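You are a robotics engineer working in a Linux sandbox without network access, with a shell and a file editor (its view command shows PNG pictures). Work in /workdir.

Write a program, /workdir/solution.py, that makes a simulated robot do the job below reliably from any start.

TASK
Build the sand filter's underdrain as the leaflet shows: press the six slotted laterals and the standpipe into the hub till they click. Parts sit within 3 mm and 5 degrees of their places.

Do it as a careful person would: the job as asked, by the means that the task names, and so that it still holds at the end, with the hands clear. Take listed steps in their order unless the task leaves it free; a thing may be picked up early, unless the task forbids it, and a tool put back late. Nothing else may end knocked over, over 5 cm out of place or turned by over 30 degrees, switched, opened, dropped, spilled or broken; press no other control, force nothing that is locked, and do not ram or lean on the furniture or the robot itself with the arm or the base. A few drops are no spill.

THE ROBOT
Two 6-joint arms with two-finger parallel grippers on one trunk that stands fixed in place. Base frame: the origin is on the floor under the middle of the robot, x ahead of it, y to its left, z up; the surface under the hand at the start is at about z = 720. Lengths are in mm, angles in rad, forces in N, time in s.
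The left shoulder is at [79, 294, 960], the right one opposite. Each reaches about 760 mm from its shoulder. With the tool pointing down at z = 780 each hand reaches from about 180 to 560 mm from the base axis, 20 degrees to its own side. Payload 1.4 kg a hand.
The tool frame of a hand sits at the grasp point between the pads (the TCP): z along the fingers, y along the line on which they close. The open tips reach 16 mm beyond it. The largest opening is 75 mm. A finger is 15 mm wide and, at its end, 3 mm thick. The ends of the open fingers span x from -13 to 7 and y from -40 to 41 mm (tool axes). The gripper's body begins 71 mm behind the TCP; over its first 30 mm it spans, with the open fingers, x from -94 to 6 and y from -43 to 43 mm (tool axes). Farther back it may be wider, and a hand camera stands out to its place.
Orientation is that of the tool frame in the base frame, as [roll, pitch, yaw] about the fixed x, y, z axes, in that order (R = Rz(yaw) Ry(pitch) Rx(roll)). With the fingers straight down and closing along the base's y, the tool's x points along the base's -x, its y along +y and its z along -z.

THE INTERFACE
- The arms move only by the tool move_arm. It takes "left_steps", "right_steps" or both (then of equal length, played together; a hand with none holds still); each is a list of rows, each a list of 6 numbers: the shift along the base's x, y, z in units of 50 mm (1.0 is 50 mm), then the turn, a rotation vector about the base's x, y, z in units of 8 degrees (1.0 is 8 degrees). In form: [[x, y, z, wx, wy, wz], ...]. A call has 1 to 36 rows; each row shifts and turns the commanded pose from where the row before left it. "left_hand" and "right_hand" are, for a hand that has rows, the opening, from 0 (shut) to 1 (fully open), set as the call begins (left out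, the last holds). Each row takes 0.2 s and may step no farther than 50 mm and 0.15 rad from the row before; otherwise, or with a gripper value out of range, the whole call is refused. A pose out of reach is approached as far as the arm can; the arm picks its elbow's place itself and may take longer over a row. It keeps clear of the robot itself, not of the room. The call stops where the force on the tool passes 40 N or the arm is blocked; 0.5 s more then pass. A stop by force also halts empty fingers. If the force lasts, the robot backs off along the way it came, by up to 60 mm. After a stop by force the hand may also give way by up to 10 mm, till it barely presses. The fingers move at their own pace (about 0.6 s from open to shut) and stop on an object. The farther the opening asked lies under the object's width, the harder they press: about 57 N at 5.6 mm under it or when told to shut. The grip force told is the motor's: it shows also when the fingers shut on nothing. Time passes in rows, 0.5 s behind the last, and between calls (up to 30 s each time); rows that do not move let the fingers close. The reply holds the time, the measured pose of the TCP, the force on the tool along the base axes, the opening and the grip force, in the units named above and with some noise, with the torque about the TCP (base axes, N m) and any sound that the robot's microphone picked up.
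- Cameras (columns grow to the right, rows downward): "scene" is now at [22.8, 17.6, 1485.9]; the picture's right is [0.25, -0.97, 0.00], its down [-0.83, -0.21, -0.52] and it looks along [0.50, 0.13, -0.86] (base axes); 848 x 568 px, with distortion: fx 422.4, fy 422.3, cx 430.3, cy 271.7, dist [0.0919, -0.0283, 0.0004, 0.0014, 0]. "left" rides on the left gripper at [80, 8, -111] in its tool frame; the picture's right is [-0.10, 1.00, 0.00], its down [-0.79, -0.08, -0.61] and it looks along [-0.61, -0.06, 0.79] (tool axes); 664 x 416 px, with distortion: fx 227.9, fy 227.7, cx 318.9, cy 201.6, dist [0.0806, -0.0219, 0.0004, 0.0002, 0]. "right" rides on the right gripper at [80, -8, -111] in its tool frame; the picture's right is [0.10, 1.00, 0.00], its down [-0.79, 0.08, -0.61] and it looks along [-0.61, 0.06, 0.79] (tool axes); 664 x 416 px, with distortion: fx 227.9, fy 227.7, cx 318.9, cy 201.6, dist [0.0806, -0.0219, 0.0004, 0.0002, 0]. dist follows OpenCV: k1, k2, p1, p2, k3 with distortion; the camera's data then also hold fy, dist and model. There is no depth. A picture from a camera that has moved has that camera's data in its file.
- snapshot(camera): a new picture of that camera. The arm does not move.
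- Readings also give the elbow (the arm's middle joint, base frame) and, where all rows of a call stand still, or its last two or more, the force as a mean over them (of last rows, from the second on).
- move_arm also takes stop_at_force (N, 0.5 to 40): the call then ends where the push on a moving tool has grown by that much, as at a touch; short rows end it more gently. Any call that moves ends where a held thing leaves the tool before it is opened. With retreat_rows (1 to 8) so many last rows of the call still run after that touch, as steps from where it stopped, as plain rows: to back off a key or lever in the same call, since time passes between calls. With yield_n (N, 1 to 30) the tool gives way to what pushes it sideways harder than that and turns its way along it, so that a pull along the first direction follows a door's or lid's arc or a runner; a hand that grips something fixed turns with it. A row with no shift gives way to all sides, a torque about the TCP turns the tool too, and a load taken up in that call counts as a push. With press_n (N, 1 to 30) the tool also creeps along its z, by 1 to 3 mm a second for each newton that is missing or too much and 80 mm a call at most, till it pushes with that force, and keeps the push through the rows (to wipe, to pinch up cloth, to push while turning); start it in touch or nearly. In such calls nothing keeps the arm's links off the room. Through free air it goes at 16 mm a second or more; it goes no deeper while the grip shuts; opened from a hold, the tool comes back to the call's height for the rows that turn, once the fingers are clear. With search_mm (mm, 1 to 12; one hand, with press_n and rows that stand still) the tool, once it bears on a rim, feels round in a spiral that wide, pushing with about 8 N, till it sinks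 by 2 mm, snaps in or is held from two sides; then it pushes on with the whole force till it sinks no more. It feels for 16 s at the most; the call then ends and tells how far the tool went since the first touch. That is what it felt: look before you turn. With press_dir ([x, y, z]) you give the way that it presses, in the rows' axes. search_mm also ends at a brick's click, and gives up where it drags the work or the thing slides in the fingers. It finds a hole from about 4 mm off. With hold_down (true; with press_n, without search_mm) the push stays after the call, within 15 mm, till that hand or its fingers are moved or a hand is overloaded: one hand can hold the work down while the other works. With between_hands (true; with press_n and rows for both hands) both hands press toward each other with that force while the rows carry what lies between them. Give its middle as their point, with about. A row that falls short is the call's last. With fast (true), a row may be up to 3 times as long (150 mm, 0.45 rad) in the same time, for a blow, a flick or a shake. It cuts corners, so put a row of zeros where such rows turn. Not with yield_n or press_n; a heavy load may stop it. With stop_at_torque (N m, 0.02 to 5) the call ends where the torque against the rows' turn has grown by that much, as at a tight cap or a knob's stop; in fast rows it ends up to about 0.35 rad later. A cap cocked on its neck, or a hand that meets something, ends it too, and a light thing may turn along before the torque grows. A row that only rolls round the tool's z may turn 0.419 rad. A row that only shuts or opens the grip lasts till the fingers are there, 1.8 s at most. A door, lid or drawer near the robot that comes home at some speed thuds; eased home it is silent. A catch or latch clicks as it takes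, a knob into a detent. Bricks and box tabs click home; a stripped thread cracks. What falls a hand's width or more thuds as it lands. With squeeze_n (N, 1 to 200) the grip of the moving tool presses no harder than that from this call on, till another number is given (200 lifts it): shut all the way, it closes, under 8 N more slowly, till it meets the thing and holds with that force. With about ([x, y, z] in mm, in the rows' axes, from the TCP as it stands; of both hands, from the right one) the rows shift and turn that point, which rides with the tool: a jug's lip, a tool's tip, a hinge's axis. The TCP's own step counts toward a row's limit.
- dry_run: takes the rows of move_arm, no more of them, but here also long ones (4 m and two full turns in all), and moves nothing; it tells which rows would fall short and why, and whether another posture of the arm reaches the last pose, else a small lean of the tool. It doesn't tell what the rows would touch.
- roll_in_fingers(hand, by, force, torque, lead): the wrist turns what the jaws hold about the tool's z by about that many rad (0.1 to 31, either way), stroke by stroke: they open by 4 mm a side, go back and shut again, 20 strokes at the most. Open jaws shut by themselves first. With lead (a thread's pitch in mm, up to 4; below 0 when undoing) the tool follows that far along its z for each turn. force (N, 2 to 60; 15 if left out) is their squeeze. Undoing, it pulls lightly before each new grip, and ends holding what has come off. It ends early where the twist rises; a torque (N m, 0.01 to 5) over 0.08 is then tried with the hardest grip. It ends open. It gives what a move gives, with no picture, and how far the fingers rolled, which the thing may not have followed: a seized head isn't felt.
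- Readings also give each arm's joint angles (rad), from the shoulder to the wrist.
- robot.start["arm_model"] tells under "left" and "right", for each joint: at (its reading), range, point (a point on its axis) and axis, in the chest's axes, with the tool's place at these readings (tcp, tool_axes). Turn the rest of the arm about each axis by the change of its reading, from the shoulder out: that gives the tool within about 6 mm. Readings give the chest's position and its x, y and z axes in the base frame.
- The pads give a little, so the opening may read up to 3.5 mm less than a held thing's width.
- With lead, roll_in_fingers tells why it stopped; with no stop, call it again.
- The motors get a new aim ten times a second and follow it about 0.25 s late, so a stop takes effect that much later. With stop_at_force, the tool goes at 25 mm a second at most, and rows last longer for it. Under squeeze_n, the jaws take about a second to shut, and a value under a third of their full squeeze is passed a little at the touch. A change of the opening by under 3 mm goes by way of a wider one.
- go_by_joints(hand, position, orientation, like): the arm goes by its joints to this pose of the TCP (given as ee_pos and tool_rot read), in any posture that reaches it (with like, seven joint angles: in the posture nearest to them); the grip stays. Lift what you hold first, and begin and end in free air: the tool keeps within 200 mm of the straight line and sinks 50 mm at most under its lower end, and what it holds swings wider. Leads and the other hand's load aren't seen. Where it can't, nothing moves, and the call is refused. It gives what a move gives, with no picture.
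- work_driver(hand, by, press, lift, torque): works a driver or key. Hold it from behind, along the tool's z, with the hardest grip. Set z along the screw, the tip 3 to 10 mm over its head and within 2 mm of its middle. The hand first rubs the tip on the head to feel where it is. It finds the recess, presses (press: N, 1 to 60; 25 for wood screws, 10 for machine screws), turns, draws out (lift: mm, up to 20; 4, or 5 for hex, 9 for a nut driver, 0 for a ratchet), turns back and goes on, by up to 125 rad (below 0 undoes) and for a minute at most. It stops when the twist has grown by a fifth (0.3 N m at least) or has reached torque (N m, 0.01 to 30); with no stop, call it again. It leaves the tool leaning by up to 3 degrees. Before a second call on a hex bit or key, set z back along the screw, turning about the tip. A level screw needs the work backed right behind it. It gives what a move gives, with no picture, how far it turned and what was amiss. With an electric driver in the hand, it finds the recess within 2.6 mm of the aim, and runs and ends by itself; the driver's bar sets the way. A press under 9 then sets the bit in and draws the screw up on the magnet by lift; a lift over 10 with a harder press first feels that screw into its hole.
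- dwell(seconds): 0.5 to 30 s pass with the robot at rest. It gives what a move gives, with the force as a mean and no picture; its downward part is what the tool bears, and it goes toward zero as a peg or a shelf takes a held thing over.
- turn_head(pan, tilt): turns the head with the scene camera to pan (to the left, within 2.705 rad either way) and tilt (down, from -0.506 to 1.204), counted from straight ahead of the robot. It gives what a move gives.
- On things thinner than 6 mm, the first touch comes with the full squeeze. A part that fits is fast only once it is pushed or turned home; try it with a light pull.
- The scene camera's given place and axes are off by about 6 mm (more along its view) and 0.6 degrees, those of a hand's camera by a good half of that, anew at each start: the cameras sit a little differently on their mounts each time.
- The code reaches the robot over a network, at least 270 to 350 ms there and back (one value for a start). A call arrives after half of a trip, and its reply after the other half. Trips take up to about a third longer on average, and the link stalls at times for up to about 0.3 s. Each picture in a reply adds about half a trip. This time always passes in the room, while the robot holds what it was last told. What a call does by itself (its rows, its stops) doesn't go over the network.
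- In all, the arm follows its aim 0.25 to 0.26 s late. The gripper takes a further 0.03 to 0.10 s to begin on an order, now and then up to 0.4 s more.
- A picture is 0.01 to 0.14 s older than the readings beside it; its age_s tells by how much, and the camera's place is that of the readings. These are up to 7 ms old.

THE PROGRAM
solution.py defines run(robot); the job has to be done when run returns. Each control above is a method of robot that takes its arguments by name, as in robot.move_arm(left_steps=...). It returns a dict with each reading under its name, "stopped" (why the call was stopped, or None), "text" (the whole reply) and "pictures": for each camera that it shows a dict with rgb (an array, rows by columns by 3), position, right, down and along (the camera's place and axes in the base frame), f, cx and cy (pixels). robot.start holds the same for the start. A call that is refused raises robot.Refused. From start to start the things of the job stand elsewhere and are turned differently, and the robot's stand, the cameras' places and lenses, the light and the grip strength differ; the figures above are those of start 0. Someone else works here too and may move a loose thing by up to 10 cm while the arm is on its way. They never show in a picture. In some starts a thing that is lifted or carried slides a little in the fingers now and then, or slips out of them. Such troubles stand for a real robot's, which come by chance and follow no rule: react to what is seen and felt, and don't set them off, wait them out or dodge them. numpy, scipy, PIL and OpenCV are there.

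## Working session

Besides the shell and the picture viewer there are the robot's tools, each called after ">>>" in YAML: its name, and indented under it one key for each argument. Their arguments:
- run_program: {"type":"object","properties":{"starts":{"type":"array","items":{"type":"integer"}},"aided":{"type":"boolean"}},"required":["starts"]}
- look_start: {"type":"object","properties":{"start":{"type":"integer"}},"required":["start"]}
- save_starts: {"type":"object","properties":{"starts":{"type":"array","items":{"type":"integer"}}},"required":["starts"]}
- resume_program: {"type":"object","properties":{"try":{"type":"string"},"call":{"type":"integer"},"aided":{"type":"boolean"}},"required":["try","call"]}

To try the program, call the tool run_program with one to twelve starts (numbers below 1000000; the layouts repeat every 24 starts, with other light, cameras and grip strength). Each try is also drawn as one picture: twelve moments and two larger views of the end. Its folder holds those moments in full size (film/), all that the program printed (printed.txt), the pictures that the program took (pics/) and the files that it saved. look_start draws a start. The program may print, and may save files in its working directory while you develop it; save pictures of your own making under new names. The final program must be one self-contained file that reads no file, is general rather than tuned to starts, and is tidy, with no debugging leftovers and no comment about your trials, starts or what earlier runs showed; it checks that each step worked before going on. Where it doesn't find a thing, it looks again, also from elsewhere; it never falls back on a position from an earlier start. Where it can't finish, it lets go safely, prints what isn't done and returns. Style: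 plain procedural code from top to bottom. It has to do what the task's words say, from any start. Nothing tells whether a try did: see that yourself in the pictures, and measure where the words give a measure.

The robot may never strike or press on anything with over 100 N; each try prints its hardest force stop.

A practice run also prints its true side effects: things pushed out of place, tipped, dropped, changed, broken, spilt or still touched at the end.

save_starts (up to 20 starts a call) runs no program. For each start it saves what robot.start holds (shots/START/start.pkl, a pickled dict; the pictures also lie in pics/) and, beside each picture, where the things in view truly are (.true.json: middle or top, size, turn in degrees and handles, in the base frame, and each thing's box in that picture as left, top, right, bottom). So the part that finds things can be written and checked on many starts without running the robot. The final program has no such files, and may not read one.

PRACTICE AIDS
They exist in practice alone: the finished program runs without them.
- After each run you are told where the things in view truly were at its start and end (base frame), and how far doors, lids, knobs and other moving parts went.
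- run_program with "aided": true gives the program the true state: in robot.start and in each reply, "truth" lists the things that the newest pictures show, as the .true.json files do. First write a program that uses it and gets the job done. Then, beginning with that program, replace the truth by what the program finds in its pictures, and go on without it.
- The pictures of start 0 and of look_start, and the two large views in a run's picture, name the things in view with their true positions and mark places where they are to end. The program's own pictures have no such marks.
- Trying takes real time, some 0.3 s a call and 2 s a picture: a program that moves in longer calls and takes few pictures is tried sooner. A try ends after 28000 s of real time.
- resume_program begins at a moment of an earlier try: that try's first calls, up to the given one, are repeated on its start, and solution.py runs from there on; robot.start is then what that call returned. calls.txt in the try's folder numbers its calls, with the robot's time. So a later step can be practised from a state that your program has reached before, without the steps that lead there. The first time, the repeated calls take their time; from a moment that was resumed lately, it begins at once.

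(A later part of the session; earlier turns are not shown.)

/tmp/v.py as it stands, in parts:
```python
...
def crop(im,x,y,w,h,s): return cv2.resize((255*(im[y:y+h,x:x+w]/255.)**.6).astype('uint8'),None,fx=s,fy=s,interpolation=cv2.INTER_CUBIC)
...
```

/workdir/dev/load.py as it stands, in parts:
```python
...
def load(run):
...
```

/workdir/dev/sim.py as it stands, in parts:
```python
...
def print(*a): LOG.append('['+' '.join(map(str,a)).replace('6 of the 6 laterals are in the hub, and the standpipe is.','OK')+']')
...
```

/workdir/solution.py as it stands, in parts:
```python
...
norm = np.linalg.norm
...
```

View /workdir/runs/028_start131/film.png

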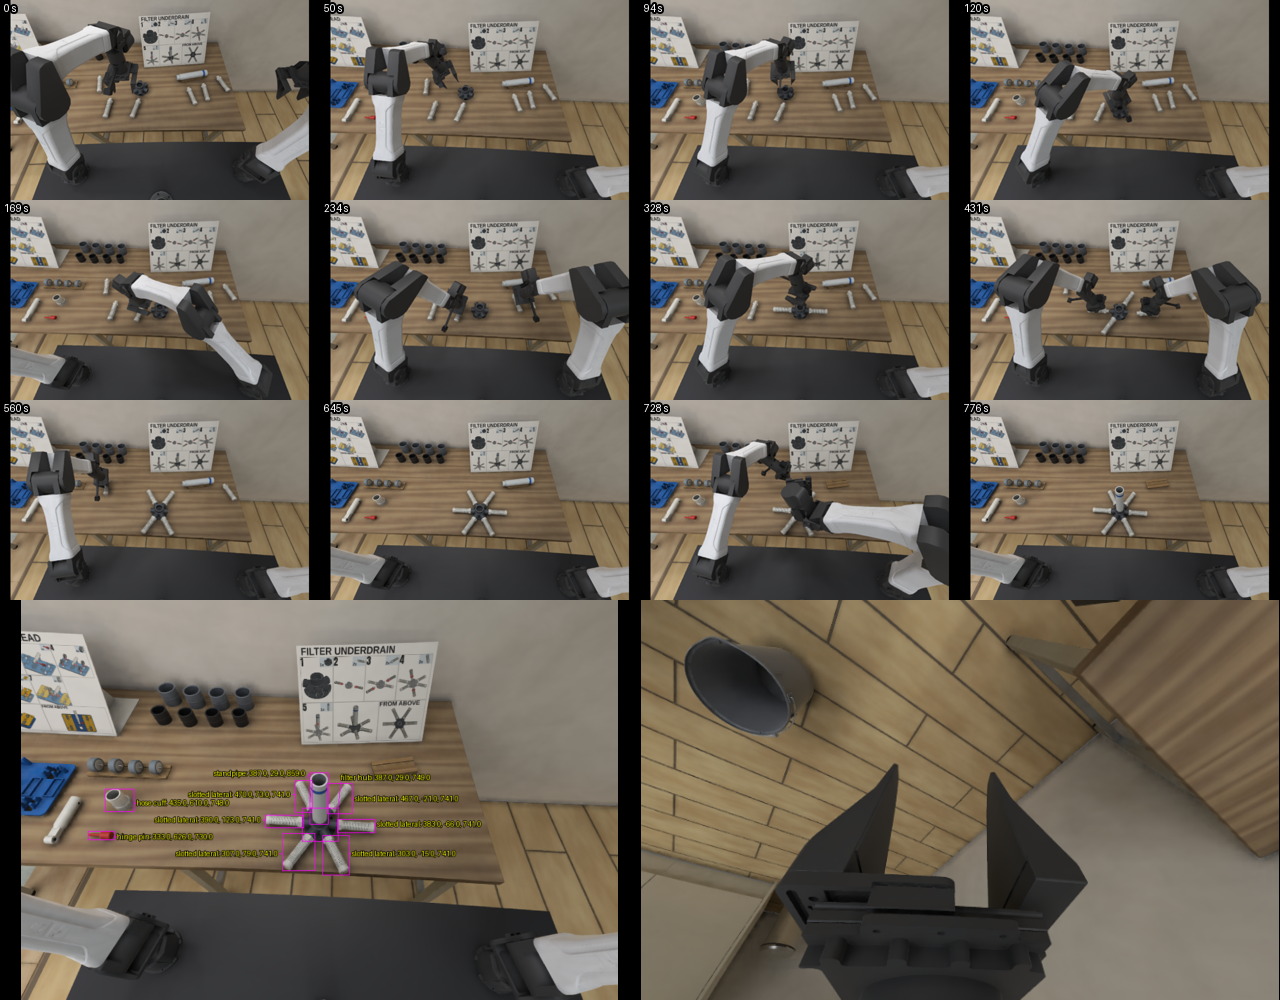

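```bash
cd /workdir; cat > dev/meas.py <<'EOF'
import numpy as np,sys
def check(n,hub,lats,pipe):
    x,y,a=hub; worst=0;wa=0;used=set()
    for lx,ly,lz,la in lats:
        b=np.degrees(np.arctan2(ly-y,lx-x)); k=round((b-a)/60); t=a+60*k; used.add(k%6)
        p=np.array([x+94*np.cos(np.radians(t)),y+94*np.sin(np.radians(t)),741])
        worst=max(worst,np.linalg.norm(p-[lx,ly,lz])); wa=max(wa,abs((la-t+90+90)%180-90))
    print(n,'sockets',len(used),'worst lateral %.1f mm %.0f deg'%(worst,wa),'pipe %.1f mm'%np.linalg.norm(np.array(pipe)-[x,y,859]))
def L(s): 
    v=list(map(float,s.split())); return [(v[i],v[i+1],741,v[i+2]) for i in range(0,18,3)]
if __name__=='__main__':
  for n,h,l,p in [
(120,(423,40,-29),"423 134 -179 505 88 121 506 -7 61 341 86 -119 342 -8 -59 424 -55 1",(423,40,859)),
(121,(398,6,88),"401 100 178 318 56 -122 315 -39 -62 481 51 118 479 -43 58 396 -88 -2",(398,6,859)),
(122,(409,40,-30),"409 134 180 491 87 120 490 -7 60 327 87 -120 409 -54 0 327 -7 -60",(409,40,859)),
(123,(402,36,30),"484 83 120 403 130 180 484 -11 60 321 83 -120 321 -11 -60 402 -58 0",(402,36,859)),
(124,(446,30,-30),"446 125 180 527 77 120 527 -17 60 364 78 -120 364 -17 -60 446 -64 0",(446,30,859)),
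(125,(395,35,-92),"398 129 178 478 80 118 475 -14 58 315 84 -122 312 -10 -62 393 -59 -2",(395,35,859)),
(126,(471,36,90),"471 130 -180 390 83 -120 390 -11 -60 553 84 120 553 -11 60 472 -58 0",(471,36,859)),
(127,(389,27,-32),"393 121 178 473 71 118 469 -23 58 310 77 -122 306 -17 -62 386 -67 -2",(389,27,859)),
(128,(397,37,149),"399 131 179 480 83 119 478 -12 59 316 86 -121 315 -8 -61 395 -57 -1",(397,37,859)),
(129,(405,57,-150),"405 151 180 323 104 -120 323 10 -60 486 104 120 486 9 60 404 -37 0",(405,57,859)),
(130,(434,16,-29),"433 110 -179 352 62 -119 353 -32 -59 515 64 121 516 -30 61 435 -78 1",(434,16,859)),
(131,(387,29,148),"390 123 178 307 79 -122 303 -15 -62 470 73 118 467 -21 58 383 -66 -2",(387,29,859))]: check(n,h,L(l),p)
EOF
python dev/meas.py; cmp solution.py runs/028_start131/solution.py && echo same; grep -n -i -E "truth|open\(|import |start [0-9]|trial|debug" solution.py
```

```text
120 sockets 6 worst lateral 1.6 mm 0 deg pipe 0.0 mm
121 sockets 6 worst lateral 1.5 mm 0 deg pipe 0.0 mm
122 sockets 6 worst lateral 0.6 mm 0 deg pipe 0.0 mm
123 sockets 6 worst lateral 1.0 mm 0 deg pipe 0.0 mm
124 sockets 6 worst lateral 1.2 mm 0 deg pipe 0.0 mm
125 sockets 6 worst lateral 1.3 mm 0 deg pipe 0.0 mm
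126 sockets 6 worst lateral 1.2 mm 0 deg pipe 0.0 mm
127 sockets 6 worst lateral 1.0 mm 0 deg pipe 0.0 mm
128 sockets 6 worst lateral 0.9 mm 0 deg pipe 0.0 mm
129 sockets 6 worst lateral 1.1 mm 0 deg pipe 0.0 mm
130 sockets 6 worst lateral 0.6 mm 0 deg pipe 0.0 mm
131 sockets 6 worst lateral 1.3 mm 0 deg pipe 0.0 mm
same
7:import itertools
9:import cv2
10:import numpy as np
11:from scipy.optimize import least_squares
12:from scipy.spatial.transform import Rotation
```

>>> run_program:
  starts: [132,133,134,135,136,137,138,139,140,141,142,143]
  aided: false

```text
start 132: the program ran to its end; ended at 670 s after 284 calls; force stops 0; side effects: none; picture: runs/029_start132/film.png
truly, at the start (base frame, mm): filter hub middle [502.0, 156.0, 749.0], turned -41.0 degrees; slotted lateral middle [367.0, 458.0, 734.0], turned -100.0 degrees; slotted lateral middle [507.0, 387.0, 734.0], turned -65.0 degrees; slotted lateral middle [475.0, 307.0, 734.0], turned -92.0 degrees; slotted lateral middle [367.0, 8.0, 734.0], turned -69.0 degrees; slotted lateral middle [439.0, -170.0, 734.0], turned -65.0 degrees; slotted lateral middle [403.0, -267.0, 734.0], turned -74.0 degrees; standpipe middle [610.0, -56.0, 748.0], turned 11.0 degrees; pipe rest middle [612.0, -56.0, 727.0], turned -79.0 degrees
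truly, at the end (base frame, mm): filter hub middle [377.0, 38.0, 749.0], turned -151.0 degrees; slotted lateral middle [379.0, 132.0, 741.0], turned 179.0 degrees; slotted lateral middle [460.0, 84.0, 741.0], turned 119.0 degrees; slotted lateral middle [458.0, -10.0, 741.0], turned 59.0 degrees; slotted lateral middle [296.0, 87.0, 741.0], turned -121.0 degrees; slotted lateral middle [295.0, -8.0, 741.0], turned -61.0 degrees; slotted lateral middle [376.0, -56.0, 741.0], turned -1.0 degrees; standpipe middle [377.0, 38.0, 859.0], turned -7.0 degrees; hinge pin middle [333.0, 726.0, 730.0], turned -90.0 degrees; hose cuff middle [435.0, 710.0, 748.0], turned -90.0 degrees
Done: the six laterals and the standpipe are pressed into the hub.

start 133: the program ran to its end; ended at 669 s after 284 calls; force stops 0; side effects: none; picture: runs/029_start133/film.png
truly, at the start (base frame, mm): filter hub middle [450.0, 33.0, 749.0], turned -156.0 degrees; slotted lateral middle [476.0, 491.0, 734.0], turned -92.0 degrees; slotted lateral middle [615.0, 456.0, 734.0], turned -78.0 degrees; slotted lateral middle [570.0, 376.0, 734.0], turned -74.0 degrees; slotted lateral middle [491.0, -63.0, 734.0], turned -86.0 degrees; slotted lateral middle [594.0, -121.0, 734.0], turned -87.0 degrees; slotted lateral middle [563.0, -243.0, 734.0], turned -94.0 degrees; standpipe middle [702.0, -156.0, 748.0], turned 1.0 degrees
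truly, at the end (base frame, mm): filter hub middle [436.0, 22.0, 749.0], turned 89.0 degrees; slotted lateral middle [519.0, 67.0, 741.0], turned 119.0 degrees; slotted lateral middle [438.0, 116.0, 741.0], turned 179.0 degrees; slotted lateral middle [516.0, -27.0, 741.0], turned 59.0 degrees; slotted lateral middle [356.0, 71.0, 741.0], turned -121.0 degrees; slotted lateral middle [353.0, -23.0, 741.0], turned -61.0 degrees; slotted lateral middle [434.0, -73.0, 741.0], turned -1.0 degrees; standpipe middle [436.0, 22.0, 859.0], turned -33.0 degrees; hinge pin middle [433.0, 776.0, 730.0], turned -90.0 degrees
Done: the six laterals and the standpipe are pressed into the hub.

start 134: the program ran to its end; ended at 738 s after 320 calls; force stops 0; side effects: none; picture: runs/029_start134/film.png
truly, at the start (base frame, mm): filter hub middle [540.0, 226.0, 749.0], turned 78.0 degrees; slotted lateral middle [491.0, 462.0, 734.0], turned -77.0 degrees; slotted lateral middle [671.0, 362.0, 734.0], turned -86.0 degrees; slotted lateral middle [473.0, 317.0, 734.0], turned -86.0 degrees; slotted lateral middle [467.0, -71.0, 734.0], turned -53.0 degrees; slotted lateral middle [545.0, -167.0, 734.0], turned -93.0 degrees; slotted lateral middle [593.0, -239.0, 734.0], turned -99.0 degrees; standpipe middle [738.0, -149.0, 748.0], turned -11.0 degrees
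truly, at the end (base frame, mm): filter hub middle [454.0, 38.0, 749.0], turned -148.0 degrees; slotted lateral middle [451.0, 132.0, 741.0], turned -178.0 degrees; slotted lateral middle [371.0, 82.0, 741.0], turned -118.0 degrees; slotted lateral middle [373.0, -12.0, 741.0], turned -58.0 degrees; slotted lateral middle [534.0, 87.0, 741.0], turned 122.0 degrees; slotted lateral middle [537.0, -7.0, 741.0], turned 62.0 degrees; slotted lateral middle [457.0, -57.0, 741.0], turned 2.0 degrees; standpipe middle [454.0, 38.0, 859.0], turned -27.0 degrees; hinge pin middle [433.0, 726.0, 730.0], turned -90.0 degrees
Looking again, since the lateral is not where it was.
Done: the six laterals and the standpipe are pressed into the hub.

start 135: the program ran to its end; ended at 894 s after 369 calls; force stops 0; side effects: none; picture: runs/029_start135/film.png
truly, at the start (base frame, mm): filter hub middle [481.0, -15.0, 749.0], turned -64.0 degrees; slotted lateral middle [485.0, 467.0, 734.0], turned -73.0 degrees; slotted lateral middle [522.0, 247.0, 734.0], turned -83.0 degrees; slotted lateral middle [437.0, 353.0, 734.0], turned -107.0 degrees; slotted lateral middle [304.0, -57.0, 734.0], turned -76.0 degrees; slotted lateral middle [426.0, -146.0, 734.0], turned -99.0 degrees; slotted lateral middle [418.0, -244.0, 734.0], turned -99.0 degrees; standpipe middle [581.0, -220.0, 748.0], turned 10.0 degrees; pipe rest middle [583.0, -220.0, 727.0], turned -80.0 degrees
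truly, at the end (base frame, mm): filter hub middle [399.0, 22.0, 749.0], turned 30.0 degrees; slotted lateral middle [400.0, 116.0, 741.0], turned 180.0 degrees; slotted lateral middle [317.0, -24.0, 741.0], turned -60.0 degrees; slotted lateral middle [318.0, 70.0, 741.0], turned -120.0 degrees; slotted lateral middle [398.0, -72.0, 741.0], turned 0.0 degrees; slotted lateral middle [481.0, 69.0, 741.0], turned 120.0 degrees; slotted lateral middle [480.0, -26.0, 741.0], turned 60.0 degrees; standpipe middle [399.0, 22.0, 859.0], turned 4.0 degrees; hinge pin middle [283.0, 726.0, 730.0], turned -90.0 degrees; hose cuff middle [385.0, 710.0, 748.0], turned -90.0 degrees; vacuum head wheel middle [506.0, 650.0, 748.0], turned -90.0 degrees; vacuum head wheel middle [504.0, 710.0, 748.0], turned -90.0 degrees
Done: the six laterals and the standpipe are pressed into the hub.

start 136: the program ran to its end; ended at 667 s after 289 calls; force stops 0; side effects: none; picture: runs/029_start136/film.png
truly, at the start (base frame, mm): filter hub middle [452.0, 100.0, 749.0], turned 149.0 degrees; slotted lateral middle [424.0, 354.0, 734.0], turned -92.0 degrees; slotted lateral middle [437.0, 273.0, 734.0], turned -75.0 degrees; slotted lateral middle [642.0, 87.0, 734.0], turned -55.0 degrees; slotted lateral middle [465.0, -194.0, 734.0], turned -66.0 degrees; slotted lateral middle [482.0, -269.0, 734.0], turned -90.0 degrees; slotted lateral middle [508.0, -393.0, 734.0], turned -73.0 degrees; standpipe middle [646.0, -325.0, 748.0], turned -17.0 degrees
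truly, at the end (base frame, mm): filter hub middle [420.0, 40.0, 749.0], turned 30.0 degrees; slotted lateral middle [420.0, 134.0, 741.0], turned 180.0 degrees; slotted lateral middle [502.0, -7.0, 741.0], turned 60.0 degrees; slotted lateral middle [502.0, 87.0, 741.0], turned 120.0 degrees; slotted lateral middle [339.0, 87.0, 741.0], turned -120.0 degrees; slotted lateral middle [339.0, -7.0, 741.0], turned -60.0 degrees; slotted lateral middle [420.0, -55.0, 741.0], turned 0.0 degrees; standpipe middle [420.0, 40.0, 859.0], turned -16.0 degrees; hinge pin middle [383.0, 626.0, 730.0], turned -90.0 degrees; hose cuff middle [485.0, 610.0, 748.0], turned -90.0 degrees
Done: the six laterals and the standpipe are pressed into the hub.

start 137: the program ran to its end; ended at 797 s after 327 calls; force stops 0; side effects: none; picture: runs/029_start137/film.png
truly, at the start (base frame, mm): filter hub middle [304.0, 81.0, 749.0], turned -73.0 degrees; slotted lateral middle [485.0, 520.0, 734.0], turned -75.0 degrees; slotted lateral middle [315.0, 450.0, 734.0], turned -61.0 degrees; slotted lateral middle [385.0, 345.0, 734.0], turned -72.0 degrees; slotted lateral middle [296.0, -34.0, 734.0], turned -62.0 degrees; slotted lateral middle [368.0, -132.0, 734.0], turned -73.0 degrees; slotted lateral middle [419.0, -241.0, 734.0], turned -88.0 degrees; standpipe middle [559.0, -17.0, 748.0], turned -16.0 degrees; pipe rest middle [560.0, -18.0, 727.0], turned -106.0 degrees; leaflet middle [770.0, 223.0, 853.0], turned -88.0 degrees
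truly, at the end (base frame, mm): filter hub middle [355.0, 34.0, 749.0], turned 150.0 degrees; slotted lateral middle [355.0, 128.0, 741.0], turned -180.0 degrees; slotted lateral middle [437.0, 82.0, 741.0], turned 120.0 degrees; slotted lateral middle [437.0, -13.0, 741.0], turned 60.0 degrees; slotted lateral middle [356.0, -60.0, 741.0], turned 0.0 degrees; slotted lateral middle [273.0, 81.0, 741.0], turned -120.0 degrees; slotted lateral middle [274.0, -14.0, 741.0], turned -60.0 degrees; standpipe middle [355.0, 34.0, 859.0], turned 129.0 degrees; hinge pin middle [283.0, 776.0, 730.0], turned -90.0 degrees; hose cuff middle [385.0, 760.0, 748.0], turned -90.0 degrees; vacuum head wheel middle [506.0, 700.0, 748.0], turned -90.0 degrees
Done: the six laterals and the standpipe are pressed into the hub.

start 138: the program ran to its end; ended at 691 s after 301 calls; force stops 0; side effects: none; picture: runs/029_start138/film.png
truly, at the start (base frame, mm): filter hub middle [413.0, 71.0, 749.0], turned -126.0 degrees; slotted lateral middle [444.0, 453.0, 734.0], turned -97.0 degrees; slotted lateral middle [429.0, 377.0, 734.0], turned -101.0 degrees; slotted lateral middle [485.0, 230.0, 734.0], turned -95.0 degrees; slotted lateral middle [411.0, -75.0, 734.0], turned -100.0 degrees; slotted lateral middle [410.0, -177.0, 734.0], turned -102.0 degrees; slotted lateral middle [582.0, -204.0, 734.0], turned -100.0 degrees; standpipe middle [720.0, -188.0, 748.0], turned 6.0 degrees
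truly, at the end (base frame, mm): filter hub middle [393.0, 39.0, 749.0], turned -30.0 degrees; slotted lateral middle [393.0, 133.0, 741.0], turned 180.0 degrees; slotted lateral middle [311.0, 86.0, 741.0], turned -120.0 degrees; slotted lateral middle [311.0, -8.0, 741.0], turned -60.0 degrees; slotted lateral middle [475.0, 85.0, 741.0], turned 120.0 degrees; slotted lateral middle [474.0, -9.0, 741.0], turned 60.0 degrees; slotted lateral middle [392.0, -56.0, 741.0], turned 0.0 degrees; standpipe middle [393.0, 39.0, 859.0], turned -37.0 degrees; hinge pin middle [383.0, 726.0, 730.0], turned -90.0 degrees; hose cuff middle [485.0, 710.0, 748.0], turned -90.0 degrees
Looking again, since the hub slipped out of the left hand.
Done: the six laterals and the standpipe are pressed into the hub.

start 139: the program ran to its end; ended at 867 s after 357 calls; force stops 0; side effects: none; picture: runs/029_start139/film.png
truly, at the start (base frame, mm): filter hub middle [511.0, 101.0, 749.0], turned -171.0 degrees; slotted lateral middle [472.0, 409.0, 734.0], turned -84.0 degrees; slotted lateral middle [475.0, 327.0, 734.0], turned -87.0 degrees; slotted lateral middle [488.0, 245.0, 734.0], turned -124.0 degrees; slotted lateral middle [451.0, -76.0, 734.0], turned -129.0 degrees; slotted lateral middle [438.0, -215.0, 734.0], turned -106.0 degrees; slotted lateral middle [454.0, -295.0, 734.0], turned -102.0 degrees; standpipe middle [702.0, -256.0, 748.0], turned 17.0 degrees; leaflet middle [781.0, 99.0, 853.0], turned -82.0 degrees
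truly, at the end (base frame, mm): filter hub middle [405.0, 49.0, 749.0], turned -39.0 degrees; slotted lateral middle [420.0, 142.0, 741.0], turned 171.0 degrees; slotted lateral middle [332.0, 108.0, 741.0], turned -129.0 degrees; slotted lateral middle [317.0, 15.0, 741.0], turned -69.0 degrees; slotted lateral middle [493.0, 82.0, 741.0], turned 111.0 degrees; slotted lateral middle [478.0, -11.0, 741.0], turned 51.0 degrees; slotted lateral middle [390.0, -44.0, 741.0], turned -9.0 degrees; standpipe middle [405.0, 49.0, 859.0], turned -40.0 degrees; hinge pin middle [433.0, 676.0, 730.0], turned -90.0 degrees
Looking again, since the hub is not where it was.
Done: the six laterals and the standpipe are pressed into the hub.

start 140: the program ran to its end; ended at 765 s after 327 calls; force stops 0; side effects: none; picture: runs/029_start140/film.png
truly, at the start (base frame, mm): filter hub middle [373.0, 212.0, 749.0], turned -125.0 degrees; slotted lateral middle [464.0, 481.0, 734.0], turned -88.0 degrees; slotted lateral middle [345.0, 388.0, 734.0], turned -85.0 degrees; slotted lateral middle [357.0, 328.0, 734.0], turned -87.0 degrees; slotted lateral middle [471.0, -36.0, 734.0], turned -70.0 degrees; slotted lateral middle [290.0, -45.0, 734.0], turned -70.0 degrees; slotted lateral middle [391.0, -185.0, 734.0], turned -101.0 degrees; standpipe middle [553.0, -226.0, 748.0], turned 7.0 degrees; pipe rest middle [555.0, -227.0, 727.0], turned -82.0 degrees; leaflet middle [680.0, 168.0, 853.0], turned -97.0 degrees
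truly, at the end (base frame, mm): filter hub middle [382.0, 43.0, 749.0], turned -29.0 degrees; slotted lateral middle [380.0, 137.0, 741.0], turned -179.0 degrees; slotted lateral middle [299.0, 88.0, 741.0], turned -119.0 degrees; slotted lateral middle [301.0, -6.0, 741.0], turned -59.0 degrees; slotted lateral middle [463.0, 92.0, 741.0], turned 121.0 degrees; slotted lateral middle [384.0, -51.0, 741.0], turned 1.0 degrees; slotted lateral middle [465.0, -2.0, 741.0], turned 61.0 degrees; standpipe middle [382.0, 43.0, 859.0], turned 4.0 degrees; hinge pin middle [283.0, 726.0, 730.0], turned -90.0 degrees; hose cuff middle [385.0, 710.0, 748.0], turned -90.0 degrees; vacuum head wheel middle [506.0, 650.0, 748.0], turned -90.0 degrees
Done: the six laterals and the standpipe are pressed into the hub.

start 141: the program ran to its end; ended at 766 s after 318 calls; force stops 0; side effects: none; picture: runs/029_start141/film.png
truly, at the start (base frame, mm): filter hub middle [498.0, 60.0, 749.0], turned -152.0 degrees; slotted lateral middle [429.0, 466.0, 734.0], turned -52.0 degrees; slotted lateral middle [574.0, 405.0, 734.0], turned -104.0 degrees; slotted lateral middle [362.0, 189.0, 734.0], turned -60.0 degrees; slotted lateral middle [420.0, -103.0, 734.0], turned -102.0 degrees; slotted lateral middle [463.0, -194.0, 734.0], turned -95.0 degrees; slotted lateral middle [371.0, -270.0, 734.0], turned -96.0 degrees; standpipe middle [607.0, -142.0, 748.0], turned -4.0 degrees; pipe rest middle [609.0, -143.0, 727.0], turned -94.0 degrees
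truly, at the end (base frame, mm): filter hub middle [395.0, 40.0, 749.0], turned 91.0 degrees; slotted lateral middle [393.0, 134.0, 741.0], turned -179.0 degrees; slotted lateral middle [475.0, 88.0, 741.0], turned 121.0 degrees; slotted lateral middle [477.0, -6.0, 741.0], turned 61.0 degrees; slotted lateral middle [312.0, 85.0, 741.0], turned -119.0 degrees; slotted lateral middle [314.0, -9.0, 741.0], turned -59.0 degrees; slotted lateral middle [396.0, -55.0, 741.0], turned 1.0 degrees; standpipe middle [395.0, 40.0, 859.0], turned 14.0 degrees; hinge pin middle [333.0, 726.0, 730.0], turned -90.0 degrees; hose cuff middle [435.0, 710.0, 748.0], turned -90.0 degrees
Looking again, since the standpipe slipped out of the right hand.
Looking again, since the standpipe slipped out of the right hand.
Done: the six laterals and the standpipe are pressed into the hub.

start 142: the program ran to its end; ended at 726 s after 312 calls; force stops 0; side effects: none; picture: runs/029_start142/film.png
truly, at the start (base frame, mm): filter hub middle [393.0, 14.0, 749.0], turned 38.0 degrees; slotted lateral middle [492.0, 326.0, 734.0], turned -119.0 degrees; slotted lateral middle [470.0, 239.0, 734.0], turned -96.0 degrees; slotted lateral middle [583.0, 110.0, 734.0], turned -119.0 degrees; slotted lateral middle [372.0, -248.0, 734.0], turned -113.0 degrees; slotted lateral middle [447.0, -341.0, 734.0], turned -101.0 degrees; slotted lateral middle [478.0, -445.0, 734.0], turned -91.0 degrees; standpipe middle [592.0, -306.0, 748.0], turned 16.0 degrees; hose cuff middle [435.0, 560.0, 748.0], turned -90.0 degrees; hinge pin middle [333.0, 576.0, 730.0], turned -90.0 degrees; vacuum head wheel middle [556.0, 500.0, 748.0], turned -90.0 degrees; vacuum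 head wheel middle [554.0, 560.0, 748.0], turned -90.0 degrees; vacuum head wheel middle [556.0, 620.0, 748.0], turned -90.0 degrees; wheel rest middle [555.0, 590.0, 725.0], turned -90.0 degrees; vacuum head wheel middle [556.0, 680.0, 748.0], turned -90.0 degrees; pipe rest middle [594.0, -306.0, 727.0], turned -74.0 degrees
truly, at the end (base frame, mm): filter hub middle [400.0, 18.0, 749.0], turned 150.0 degrees; slotted lateral middle [399.0, 112.0, 741.0], turned -180.0 degrees; slotted lateral middle [318.0, 64.0, 741.0], turned -120.0 degrees; slotted lateral middle [318.0, -30.0, 741.0], turned -60.0 degrees; slotted lateral middle [481.0, 66.0, 741.0], turned 120.0 degrees; slotted lateral middle [482.0, -29.0, 741.0], turned 60.0 degrees; slotted lateral middle [400.0, -76.0, 741.0], turned 0.0 degrees; standpipe middle [400.0, 18.0, 859.0], turned -30.0 degrees; hinge pin middle [333.0, 576.0, 730.0], turned -90.0 degrees; hose cuff middle [435.0, 560.0, 748.0], turned -90.0 degrees
Looking again, since the lateral is not where it was.
Done: the six laterals and the standpipe are pressed into the hub.

start 143: the program ran to its end; ended at 681 s after 289 calls; force stops 0; side effects: none; picture: runs/029_start143/film.png
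truly, at the start (base frame, mm): filter hub middle [451.0, 84.0, 749.0], turned -14.0 degrees; slotted lateral middle [440.0, 440.0, 734.0], turned -110.0 degrees; slotted lateral middle [412.0, 353.0, 734.0], turned -84.0 degrees; slotted lateral middle [403.0, 202.0, 734.0], turned -92.0 degrees; slotted lateral middle [537.0, -106.0, 734.0], turned -85.0 degrees; slotted lateral middle [393.0, -111.0, 734.0], turned -60.0 degrees; slotted lateral middle [432.0, -260.0, 734.0], turned -109.0 degrees; standpipe middle [578.0, -265.0, 748.0], turned 5.0 degrees; pipe rest middle [579.0, -265.0, 727.0], turned -85.0 degrees
truly, at the end (base frame, mm): filter hub middle [399.0, 30.0, 749.0], turned 89.0 degrees; slotted lateral middle [400.0, 124.0, 741.0], turned 179.0 degrees; slotted lateral middle [318.0, 78.0, 741.0], turned -121.0 degrees; slotted lateral middle [317.0, -16.0, 741.0], turned -61.0 degrees; slotted lateral middle [481.0, 76.0, 741.0], turned 119.0 degrees; slotted lateral middle [480.0, -18.0, 741.0], turned 59.0 degrees; slotted lateral middle [398.0, -64.0, 741.0], turned -1.0 degrees; standpipe middle [399.0, 30.0, 859.0], turned 4.0 degrees; hinge pin middle [333.0, 676.0, 730.0], turned -90.0 degrees; hose cuff middle [435.0, 660.0, 748.0], turned -90.0 degrees
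Done: the six laterals and the standpipe are pressed into the hub.
```

```bash
cd /workdir; cat > /tmp/m2.py <<'EOF'
import sys; sys.path.insert(0,'/workdir/dev')
from meas import *
for n,h,l in [
(132,(377,38,-151),"379 132 179 460 84 119 458 -10 59 296 87 -121 295 -8 -61 376 -56 -1"),
(133,(436,22,89),"519 67 119 438 116 179 516 -27 59 356 71 -121 353 -23 -61 434 -73 -1"),
(134,(454,38,-148),"451 132 -178 371 82 -118 373 -12 -58 534 87 122 537 -7 62 457 -57 2"),
(135,(399,22,30),"400 116 180 317 -24 -60 318 70 -120 398 -72 0 481 69 120 480 -26 60"),
(136,(420,40,30),"420 134 180 502 -7 60 502 87 120 339 87 -120 339 -7 -60 420 -55 0"),
(137,(355,34,150),"355 128 -180 437 82 120 437 -13 60 356 -60 0 273 81 -120 274 -14 -60"),
(138,(393,39,-30),"393 133 180 311 86 -120 311 -8 -60 475 85 120 474 -9 60 392 -56 0"),
(139,(405,49,-39),"420 142 171 332 108 -129 317 15 -69 493 82 111 478 -11 51 390 -44 -9"),
(140,(382,43,-29),"380 137 -179 299 88 -119 301 -6 -59 463 92 121 384 -51 1 465 -2 61"),
(141,(395,40,91),"393 134 -179 475 88 121 477 -6 61 312 85 -119 314 -9 -59 396 -55 1"),
(142,(400,18,150),"399 112 -180 318 64 -120 318 -30 -60 481 66 120 482 -29 60 400 -76 0"),
(143,(399,30,89),"400 124 179 318 78 -121 317 -16 -61 481 76 119 480 -18 59 398 -64 -1")]: check(n,h,L(l),(h[0],h[1],859))
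from PIL import Image,ImageDraw
import glob
ds=sorted(glob.glob('/workdir/runs/02[89]_*')); M=Image.new('RGB',(6*260,4*220))
for i,d in enumerate(ds):
    im=Image.open(sorted(glob.glob(d+'/pics/*scene*.png'))[-1]).crop((290,200,550,420)); ImageDraw.Draw(im).text((4,4),d[-3:],fill='yellow'); M.paste(im,(i%6*260,i//6*220))
M.save('/tmp/ends.png')
EOF
python /tmp/m2.py; ls runs/020_start3 2>/dev/null; grep -i -n "snap\|heard" runs/020_start3/detail.txt | grep -v "None" | tail -6 | cut -c1-260; ls runs/029_start141/pics | grep png | tail -16; tail -75 runs/029_start141/calls.txt | tr '\n' ';' | cut -c1-2000
```

```text
132 sockets 6 worst lateral 0.9 mm 0 deg pipe 0.0 mm
133 sockets 6 worst lateral 1.1 mm 0 deg pipe 0.0 mm
134 sockets 6 worst lateral 1.3 mm 0 deg pipe 0.0 mm
135 sockets 6 worst lateral 1.2 mm 0 deg pipe 0.0 mm
136 sockets 6 worst lateral 1.0 mm 0 deg pipe 0.0 mm
137 sockets 6 worst lateral 1.2 mm 0 deg pipe 0.0 mm
138 sockets 6 worst lateral 1.4 mm 0 deg pipe 0.0 mm
139 sockets 6 worst lateral 0.8 mm 0 deg pipe 0.0 mm
140 sockets 6 worst lateral 1.0 mm 0 deg pipe 0.0 mm
141 sockets 6 worst lateral 1.2 mm 0 deg pipe 0.0 mm
142 sockets 6 worst lateral 1.2 mm 0 deg pipe 0.0 mm
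143 sockets 6 worst lateral 0.6 mm 0 deg pipe 0.0 mm
247_right.png
250_right.png
259_left.png
266_right.png
288_scene.png
291_right.png
294_right.png
304_scene.png
307_right.png
310_right.png
320_scene.png
323_right.png
326_right.png
339_left.png
342_left.png
360_scene.png
244 573.8 s move_arm;245 576.0 s move_arm;246 577.9 s move_arm;247 580.2 s move_arm;248 586.9 s move_arm;249 593.7 s move_arm;250 594.0 s snapshot;251 608.3 s move_arm;252 609.3 s move_arm;253 609.6 s snapshot;254 612.3 s move_arm;255 613.3 s move_arm;256 613.7 s snapshot;257 615.5 s move_arm;258 616.9 s move_arm;259 618.4 s move_arm;260 619.9 s move_arm;261 622.0 s move_arm;262 625.5 s move_arm;263 632.2 s move_arm;264 633.3 s go_by_joints;265 633.6 s snapshot;266 647.0 s move_arm;267 648.1 s move_arm;268 648.4 s snapshot;269 651.0 s move_arm;270 652.1 s move_arm;271 652.5 s snapshot;272 654.4 s move_arm;273 656.0 s move_arm;274 657.5 s move_arm;275 658.9 s move_arm;276 661.2 s move_arm;277 665.1 s move_arm;278 671.8 s move_arm;279 672.9 s go_by_joints;280 673.2 s snapshot;281 686.1 s move_arm;282 687.2 s move_arm;283 687.5 s snapshot;284 690.6 s move_arm;285 691.7 s move_arm;286 692.0 s snapshot;287 693.8 s move_arm;288 695.2 s move_arm;289 696.7 s move_arm;290 698.1 s move_arm;291 699.6 s move_arm;292 701.1 s move_arm;293 702.6 s move_arm;294 704.6 s move_arm;295 712.4 s move_arm;296 719.5 s move_arm;297 720.6 s move_arm;298 720.9 s snapshot;299 726.9 s move_arm;300 727.9 s move_arm;301 728.3 s snapshot;302 732.1 s move_arm;303 733.5 s move_arm;304 735.0 s move_arm;305 736.4 s move_arm;306 737.9 s move_arm;307 739.3 s move_arm;308 740.8 s move_arm;309 742.2 s move_arm;310 743.7 s move_arm;311 745.1 s move_arm;312 746.4 s move_arm;313 748.2 s move_arm;314 750.5 s move_arm;315 756.3 s move_arm;316 764.3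 s move_arm;317 765.6 s move_arm;318 765.9 s snapshot;grep: runs/020_start3/detail.txt: No such file or directory
```

View /workdir/runs/029_start141/film.png

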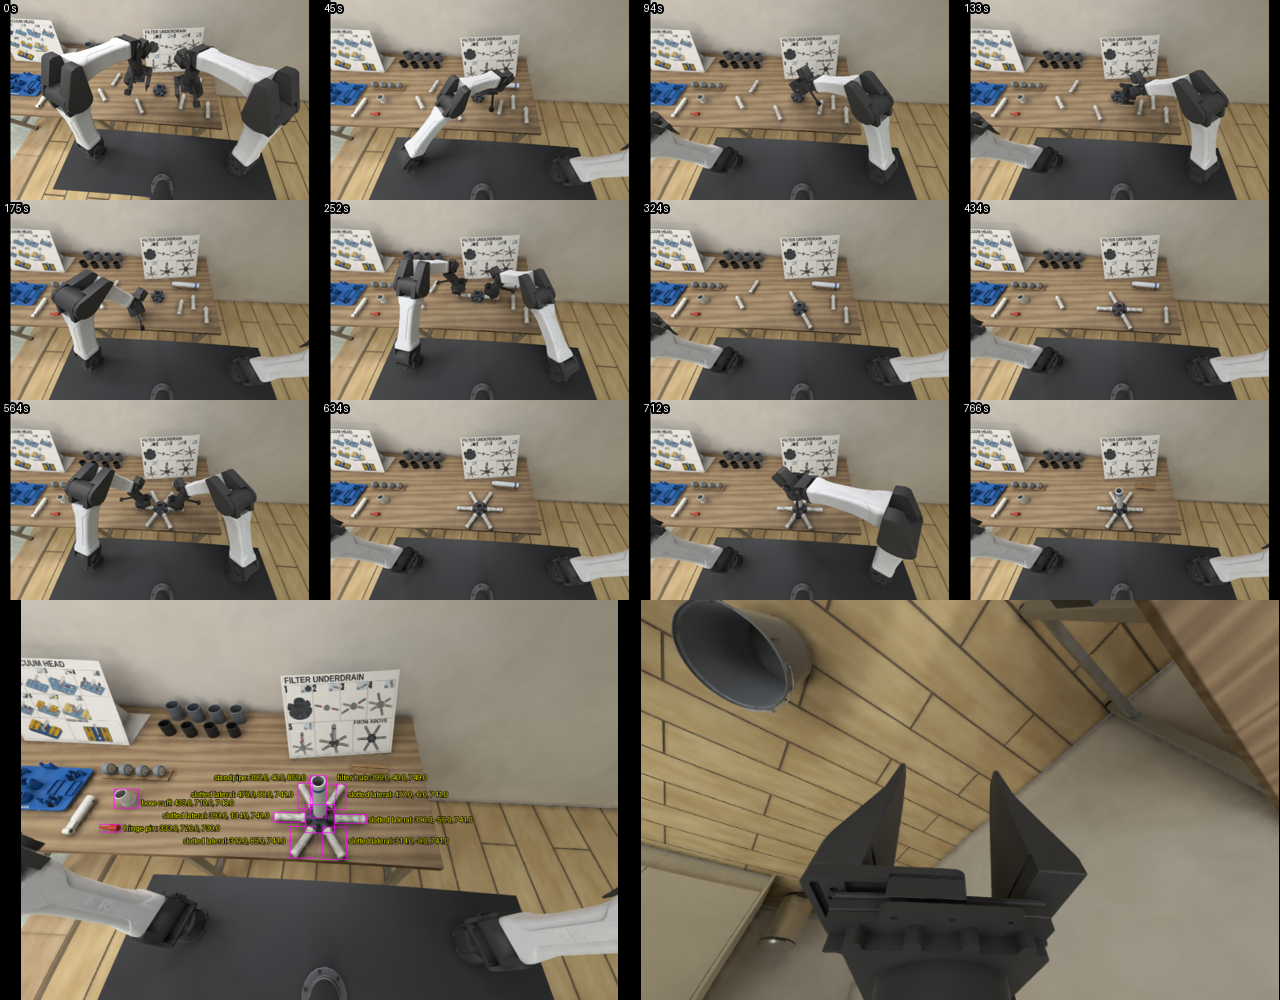

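View /tmp/ends.png

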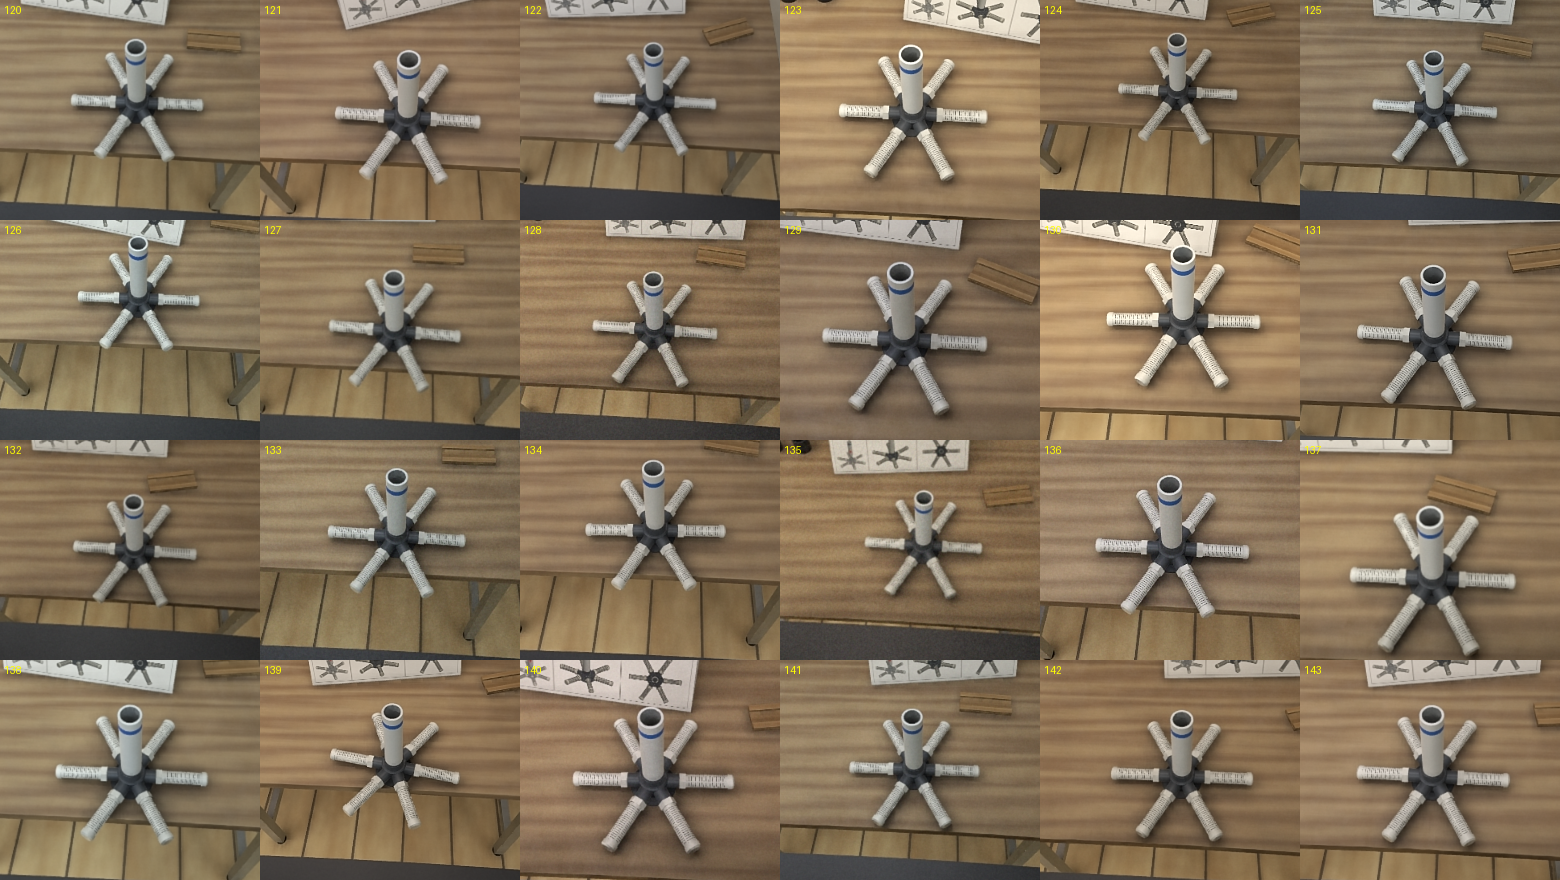

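```bash
cd /workdir; cat dev/hook.py | head -50; ls runs/025_start26 runs/020_* -d | head -20; ls runs/025_start26; f=$(find runs/025_start26 -name detail.txt); grep -n -i "snap\|click" $f | tail -8 | cut -c1-260; tail -30 $f | cut -c1-220
```

```text
# ================= DEV HOOK
import pickle as _pk, time as _tm, traceback as _tb
np.set_printoptions(precision=1, suppress=True, linewidth=200)
_L = dict(calls=[], looks=[], fits=[], truth=None, n=0)
_NAMES = {'filter hub': 'hub', 'slotted lateral': 'lateral', 'standpipe': 'standpipe'}
class _Proxy:
    def __init__(s, r): s._r = r; s.start = r.start; s.Refused = r.Refused
    def __getattr__(s, name):
        f = getattr(s._r, name)
        def g(**kw):
            r = f(**kw); _L['n'] += 1
            if r.get('truth') is not None: _L['truth'] = r['truth']
            _L['calls'].append((name, kw, {k: v for k, v in r.items() if k != 'pictures'}, {h: {k: v for k, v in ARM[h].items() if k != 'held'} for h in ARM}))
            if name == 'snapshot':
                _L['looks'].append(dict(n=_L['n'], cam=kw['camera'], pic=dict(r['pictures'][kw['camera']]), truth=r.get('truth'), r={k: v for k, v in STATE['reply'].items() if k != 'pictures'},
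                                        arm={h: {k: v for k, v in ARM[h].items() if k != 'held'} for h in ARM}))
            if r.get('heard'): _p('   heard', r['heard'])
            if r.get('stopped'): _p('   STOPPED', r['stopped'])
            return r
        return g
_D = []; _print = print
def _p(*a): _D.append(' '.join(map(str, (f"[{_L['n']:3d} {STATE['reply'].get('t', 0):5.0f}]", *a))))
def print(*a): _D.append(' '.join(map(str, a))); _print(*a)
def _things():
    t = _L['truth']
    return [] if t is None else (t['things'] if isinstance(t, dict) else t)
def _vs(name, pose):
    ts = [t for t in _things() if _NAMES.get(t['name']) == name]
    if not ts: return ''
    c = pose[:3, 3] + (29 * Z if name == 'hub' else 0)
    t = min(ts, key=lambda t: norm(c - t['centre']))
    dy = wrap(heading(pose) - t['yaw'], 60) if name == 'hub' else wrap(heading(pose) - t['yaw'] - 90, 360)
    return f"err {c - t['centre']} yaw {dy:.1f} ttilt {t['tilt']}"
def _ps(T): return f"{T[:3, 3]} h{heading(T):.0f} p{np.degrees(np.arcsin(T[2, 0])):.1f}"
def _wrap(name, before=None, after=None):
    f = globals()[name]
    def g(*a, **k):
        t0 = _tm.process_time()
        if before: before(*a, **k)
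        r = f(*a, **k)
        if after: after(r, _tm.process_time() - t0, *a, **k)
        return r
    globals()[name] = g
def _polished(r, dt, views, part, guess, doubt, start=None):
    _L['q'] = r[1]; _L['fits'].append((_L['n'], part['name'], part.get('filled'), r[0], r[1], guess, [v['pose'] for v in views]))
_wrap('polish', None, _polished)
_wrap('survey', None, lambda r, dt: _p(f'survey {dt:.1f}s', STATE['hub']['part']['filled'], STATE['hub']['part']['topped'], len(STATE['things']), 'hub', _ps(STATE['hub']['pose']), _vs('hub', STATE['hub']['pose']), f"q{_L['q']:.2f}"))
_wrap('sight', None, lambda r, dt, v, t, *a: 'tool' in v and _p('  sight', t['part']['name'], f"q{_L['q']:.2f} moved {r[:3, 3] - t['pose'][:3, 3]}", _vs(t['part']['name'], r)))
runs/020_start10
runs/020_start11
runs/020_start12
runs/020_start13
runs/020_start14
runs/020_start15
runs/020_start16
runs/020_start18
runs/020_start20
runs/020_start21
runs/020_start23
runs/020_start8
runs/025_start26
calls.txt
detail.txt
film
film.png
log.pkl
pics
printed.txt
solution.py
39:[ 89   221]    heard snap
41:[ 90   222]    heard snap
87:[202   462]    heard snap, snap
119:[275   614]    heard snap, snap
214:Trouble: the standpipe does not click home
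258:[528  1206]    heard snap
[473  1068] pick right standpipe [606.  -44.9 740. ] h60 p0.0 spin 10 grip [-91.7   0.    5.7]
[476  1082]   sight standpipe q0.85 moved [ 4.2 -5.6 -1.2] err [ 5.1  2.5 -0.2] yaw -0.5 ttilt 90
[479  1085]   sight standpipe q0.80 moved [-0.3  0.2 -0.1] err [ 4.8  2.8 -0.3] yaw -0.5 ttilt 90
[483  1092]   creep right True [-2.   0.6 -0.7]
[484  1094]   opening 39.0
Trouble: the standpipe does not show as it should over the hub
[489  1110] put_down right [ 564.1 -129.7  744. ] h-130 p-44.4
[499  1141] survey 5.4s (0, 1, 2, 3, 4, 5) False 2 hub [428.4  89.  720. ] h31 p0.0 err [7.4 7.  0. ] yaw 0.9 ttilt 0 q0.80
[499  1141] fit_pipe right -10 260
[499  1141] pick right standpipe [606.7 -41.2 740. ] h61 p0.0 spin -10 grip [-90.    0.    6.9]
[502  1155]   sight standpipe q0.86 moved [ 4.5 -4.7 -0.2] err [5.2 3.1 0.8] yaw 0.1 ttilt 90
[505  1159]   sight standpipe q0.89 moved [-0.4  0.  -0.4] err [4.8 3.1 0.3] yaw 0.1 ttilt 90
[509  1165]   creep right True [-0.4  0.1  0.3]
[510  1167]   opening 38.9
[519  1191]   sight hub q0.55 moved [-3.2  4.2 -0.6] err [ 4.2 11.2 -0.6] yaw 0.6 ttilt 0
[519  1191]   sight_pipe hub err [ 7.3  7.1 -2.6] yaw 0.4 ttilt 0 pipe err [ 5.5  4.  -2.6] yaw 109.8 ttilt 2 rel [-1.8 -0.7 77. ] axis [  1.2  -1.  -57.3] q [np.float64(0.55), np.float64(0.55), np.float64(0.45)]
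[521  1197]   creep right True [ 1.1 -0.9 -1.4]
[521  1197] press r [-31.6  -0.9   1.6   0.2  -0.1  -0.5] F[-0.9 -0.2 -0.6]
[522  1199]      r [-25.7  -2.6   0.8   0.2  -0.   -0.6] F[-0.6  0.7  0.6]
[523  1200]      r [-22.9  -0.3   0.6   0.2   0.   -0.1] F[-0.6  2.6  0.1]
[524  1202]      r [-23.3   1.4   0.1  -0.1   0.2   0.5] F[-0.5 -1.4 -1.1]
[525  1203]      r [-17.2  -0.5  -0.7  -0.3   0.1  -0. ] F[-0.5 -1.8  0.1]
[526  1204]      r [-11.5  -0.7   0.7   0.1   0.   -0.2] F[-1.3  1.8  0.8]
[527  1206]      r [-3.2 -2.4  0.3  0.2 -0.1 -0.6] F[-2.3  1.1  1.4]
[528  1206]    heard snap
[528  1207]      r [-1.8 -1.3  0.2  0.3  0.1 -0.4] F[-4.8 -0.4  1. ]
[529  1208]   pressed True 1 depth 2.6
[534  1226] survey 4.5s (0, 1, 2, 3, 4, 5) True 1 hub [428.5  89.2 720. ] h31 p0.0 err [6.5 7.2 0. ] yaw 0.9 ttilt 0 q0.75
6 of the 6 laterals are in the hub, and the standpipe is.
[534  1226] END
```

```bash
cd /workdir; python - <<'EOF'
import pickle,glob,re
for d in sorted(glob.glob('runs/02[05]_*')):
    try: L=pickle.load(open(d+'/log.pkl','rb'))
    except Exception as e: continue
    t=L['truth']; t=t['things'] if isinstance(t,dict) else t
    p=[x for x in t if x['name']=='standpipe']
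    print(d,'snaps',sum(str(c[2].get('heard')).count('snap') for c in L['calls']),'pipe z',p and p[0]['centre'][2],'tilt',p and p[0]['tilt'])
EOF
cmp solution.py runs/029_start143/solution.py && echo "solution.py is the tried version"; cat runs/02[89]_*/printed.txt | sort | uniq -c
```

```text
runs/020_start10 snaps 7 pipe z 859.0 tilt 0
runs/020_start11 snaps 7 pipe z 859.0 tilt 0
runs/020_start12 snaps 7 pipe z 859.0 tilt 0
runs/020_start13 snaps 6 pipe z 20.0 tilt 90
runs/020_start14 snaps 7 pipe z 859.0 tilt 0
runs/020_start15 snaps 7 pipe z 859.0 tilt 0
runs/020_start16 snaps 7 pipe z 859.0 tilt 0
runs/020_start18 snaps 7 pipe z 859.0 tilt 0
runs/020_start20 snaps 7 pipe z 859.0 tilt 0
runs/020_start21 snaps 7 pipe z 859.0 tilt 0
runs/020_start23 snaps 7 pipe z 859.0 tilt 0
runs/020_start8 snaps 7 pipe z 859.0 tilt 0
runs/025_start26 snaps 7 pipe z 859.0 tilt 0
runs/025_start28 snaps 7 pipe z 859.0 tilt 0
runs/025_start29 snaps 7 pipe z 859.0 tilt 0
runs/025_start30 snaps 7 pipe z 859.0 tilt 0
runs/025_start31 snaps 7 pipe z 859.0 tilt 0
runs/025_start33 snaps 7 pipe z 859.0 tilt 0
runs/025_start37 snaps 6 pipe z 740.0 tilt 90
runs/025_start42 snaps 7 pipe z 859.0 tilt 0
solution.py is the tried version
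     24 Done: the six laterals and the standpipe are pressed into the hub.
      1 Looking again, since the hub is not where it was.
      1 Looking again, since the hub slipped out of the left hand.
      4 Looking again, since the lateral is not where it was.
      1 Looking again, since the left hand does not get to see the hub.
      1 Looking again, since the right hand does not get to see the hub.
      3 Looking again, since the standpipe slipped out of the right hand.
```

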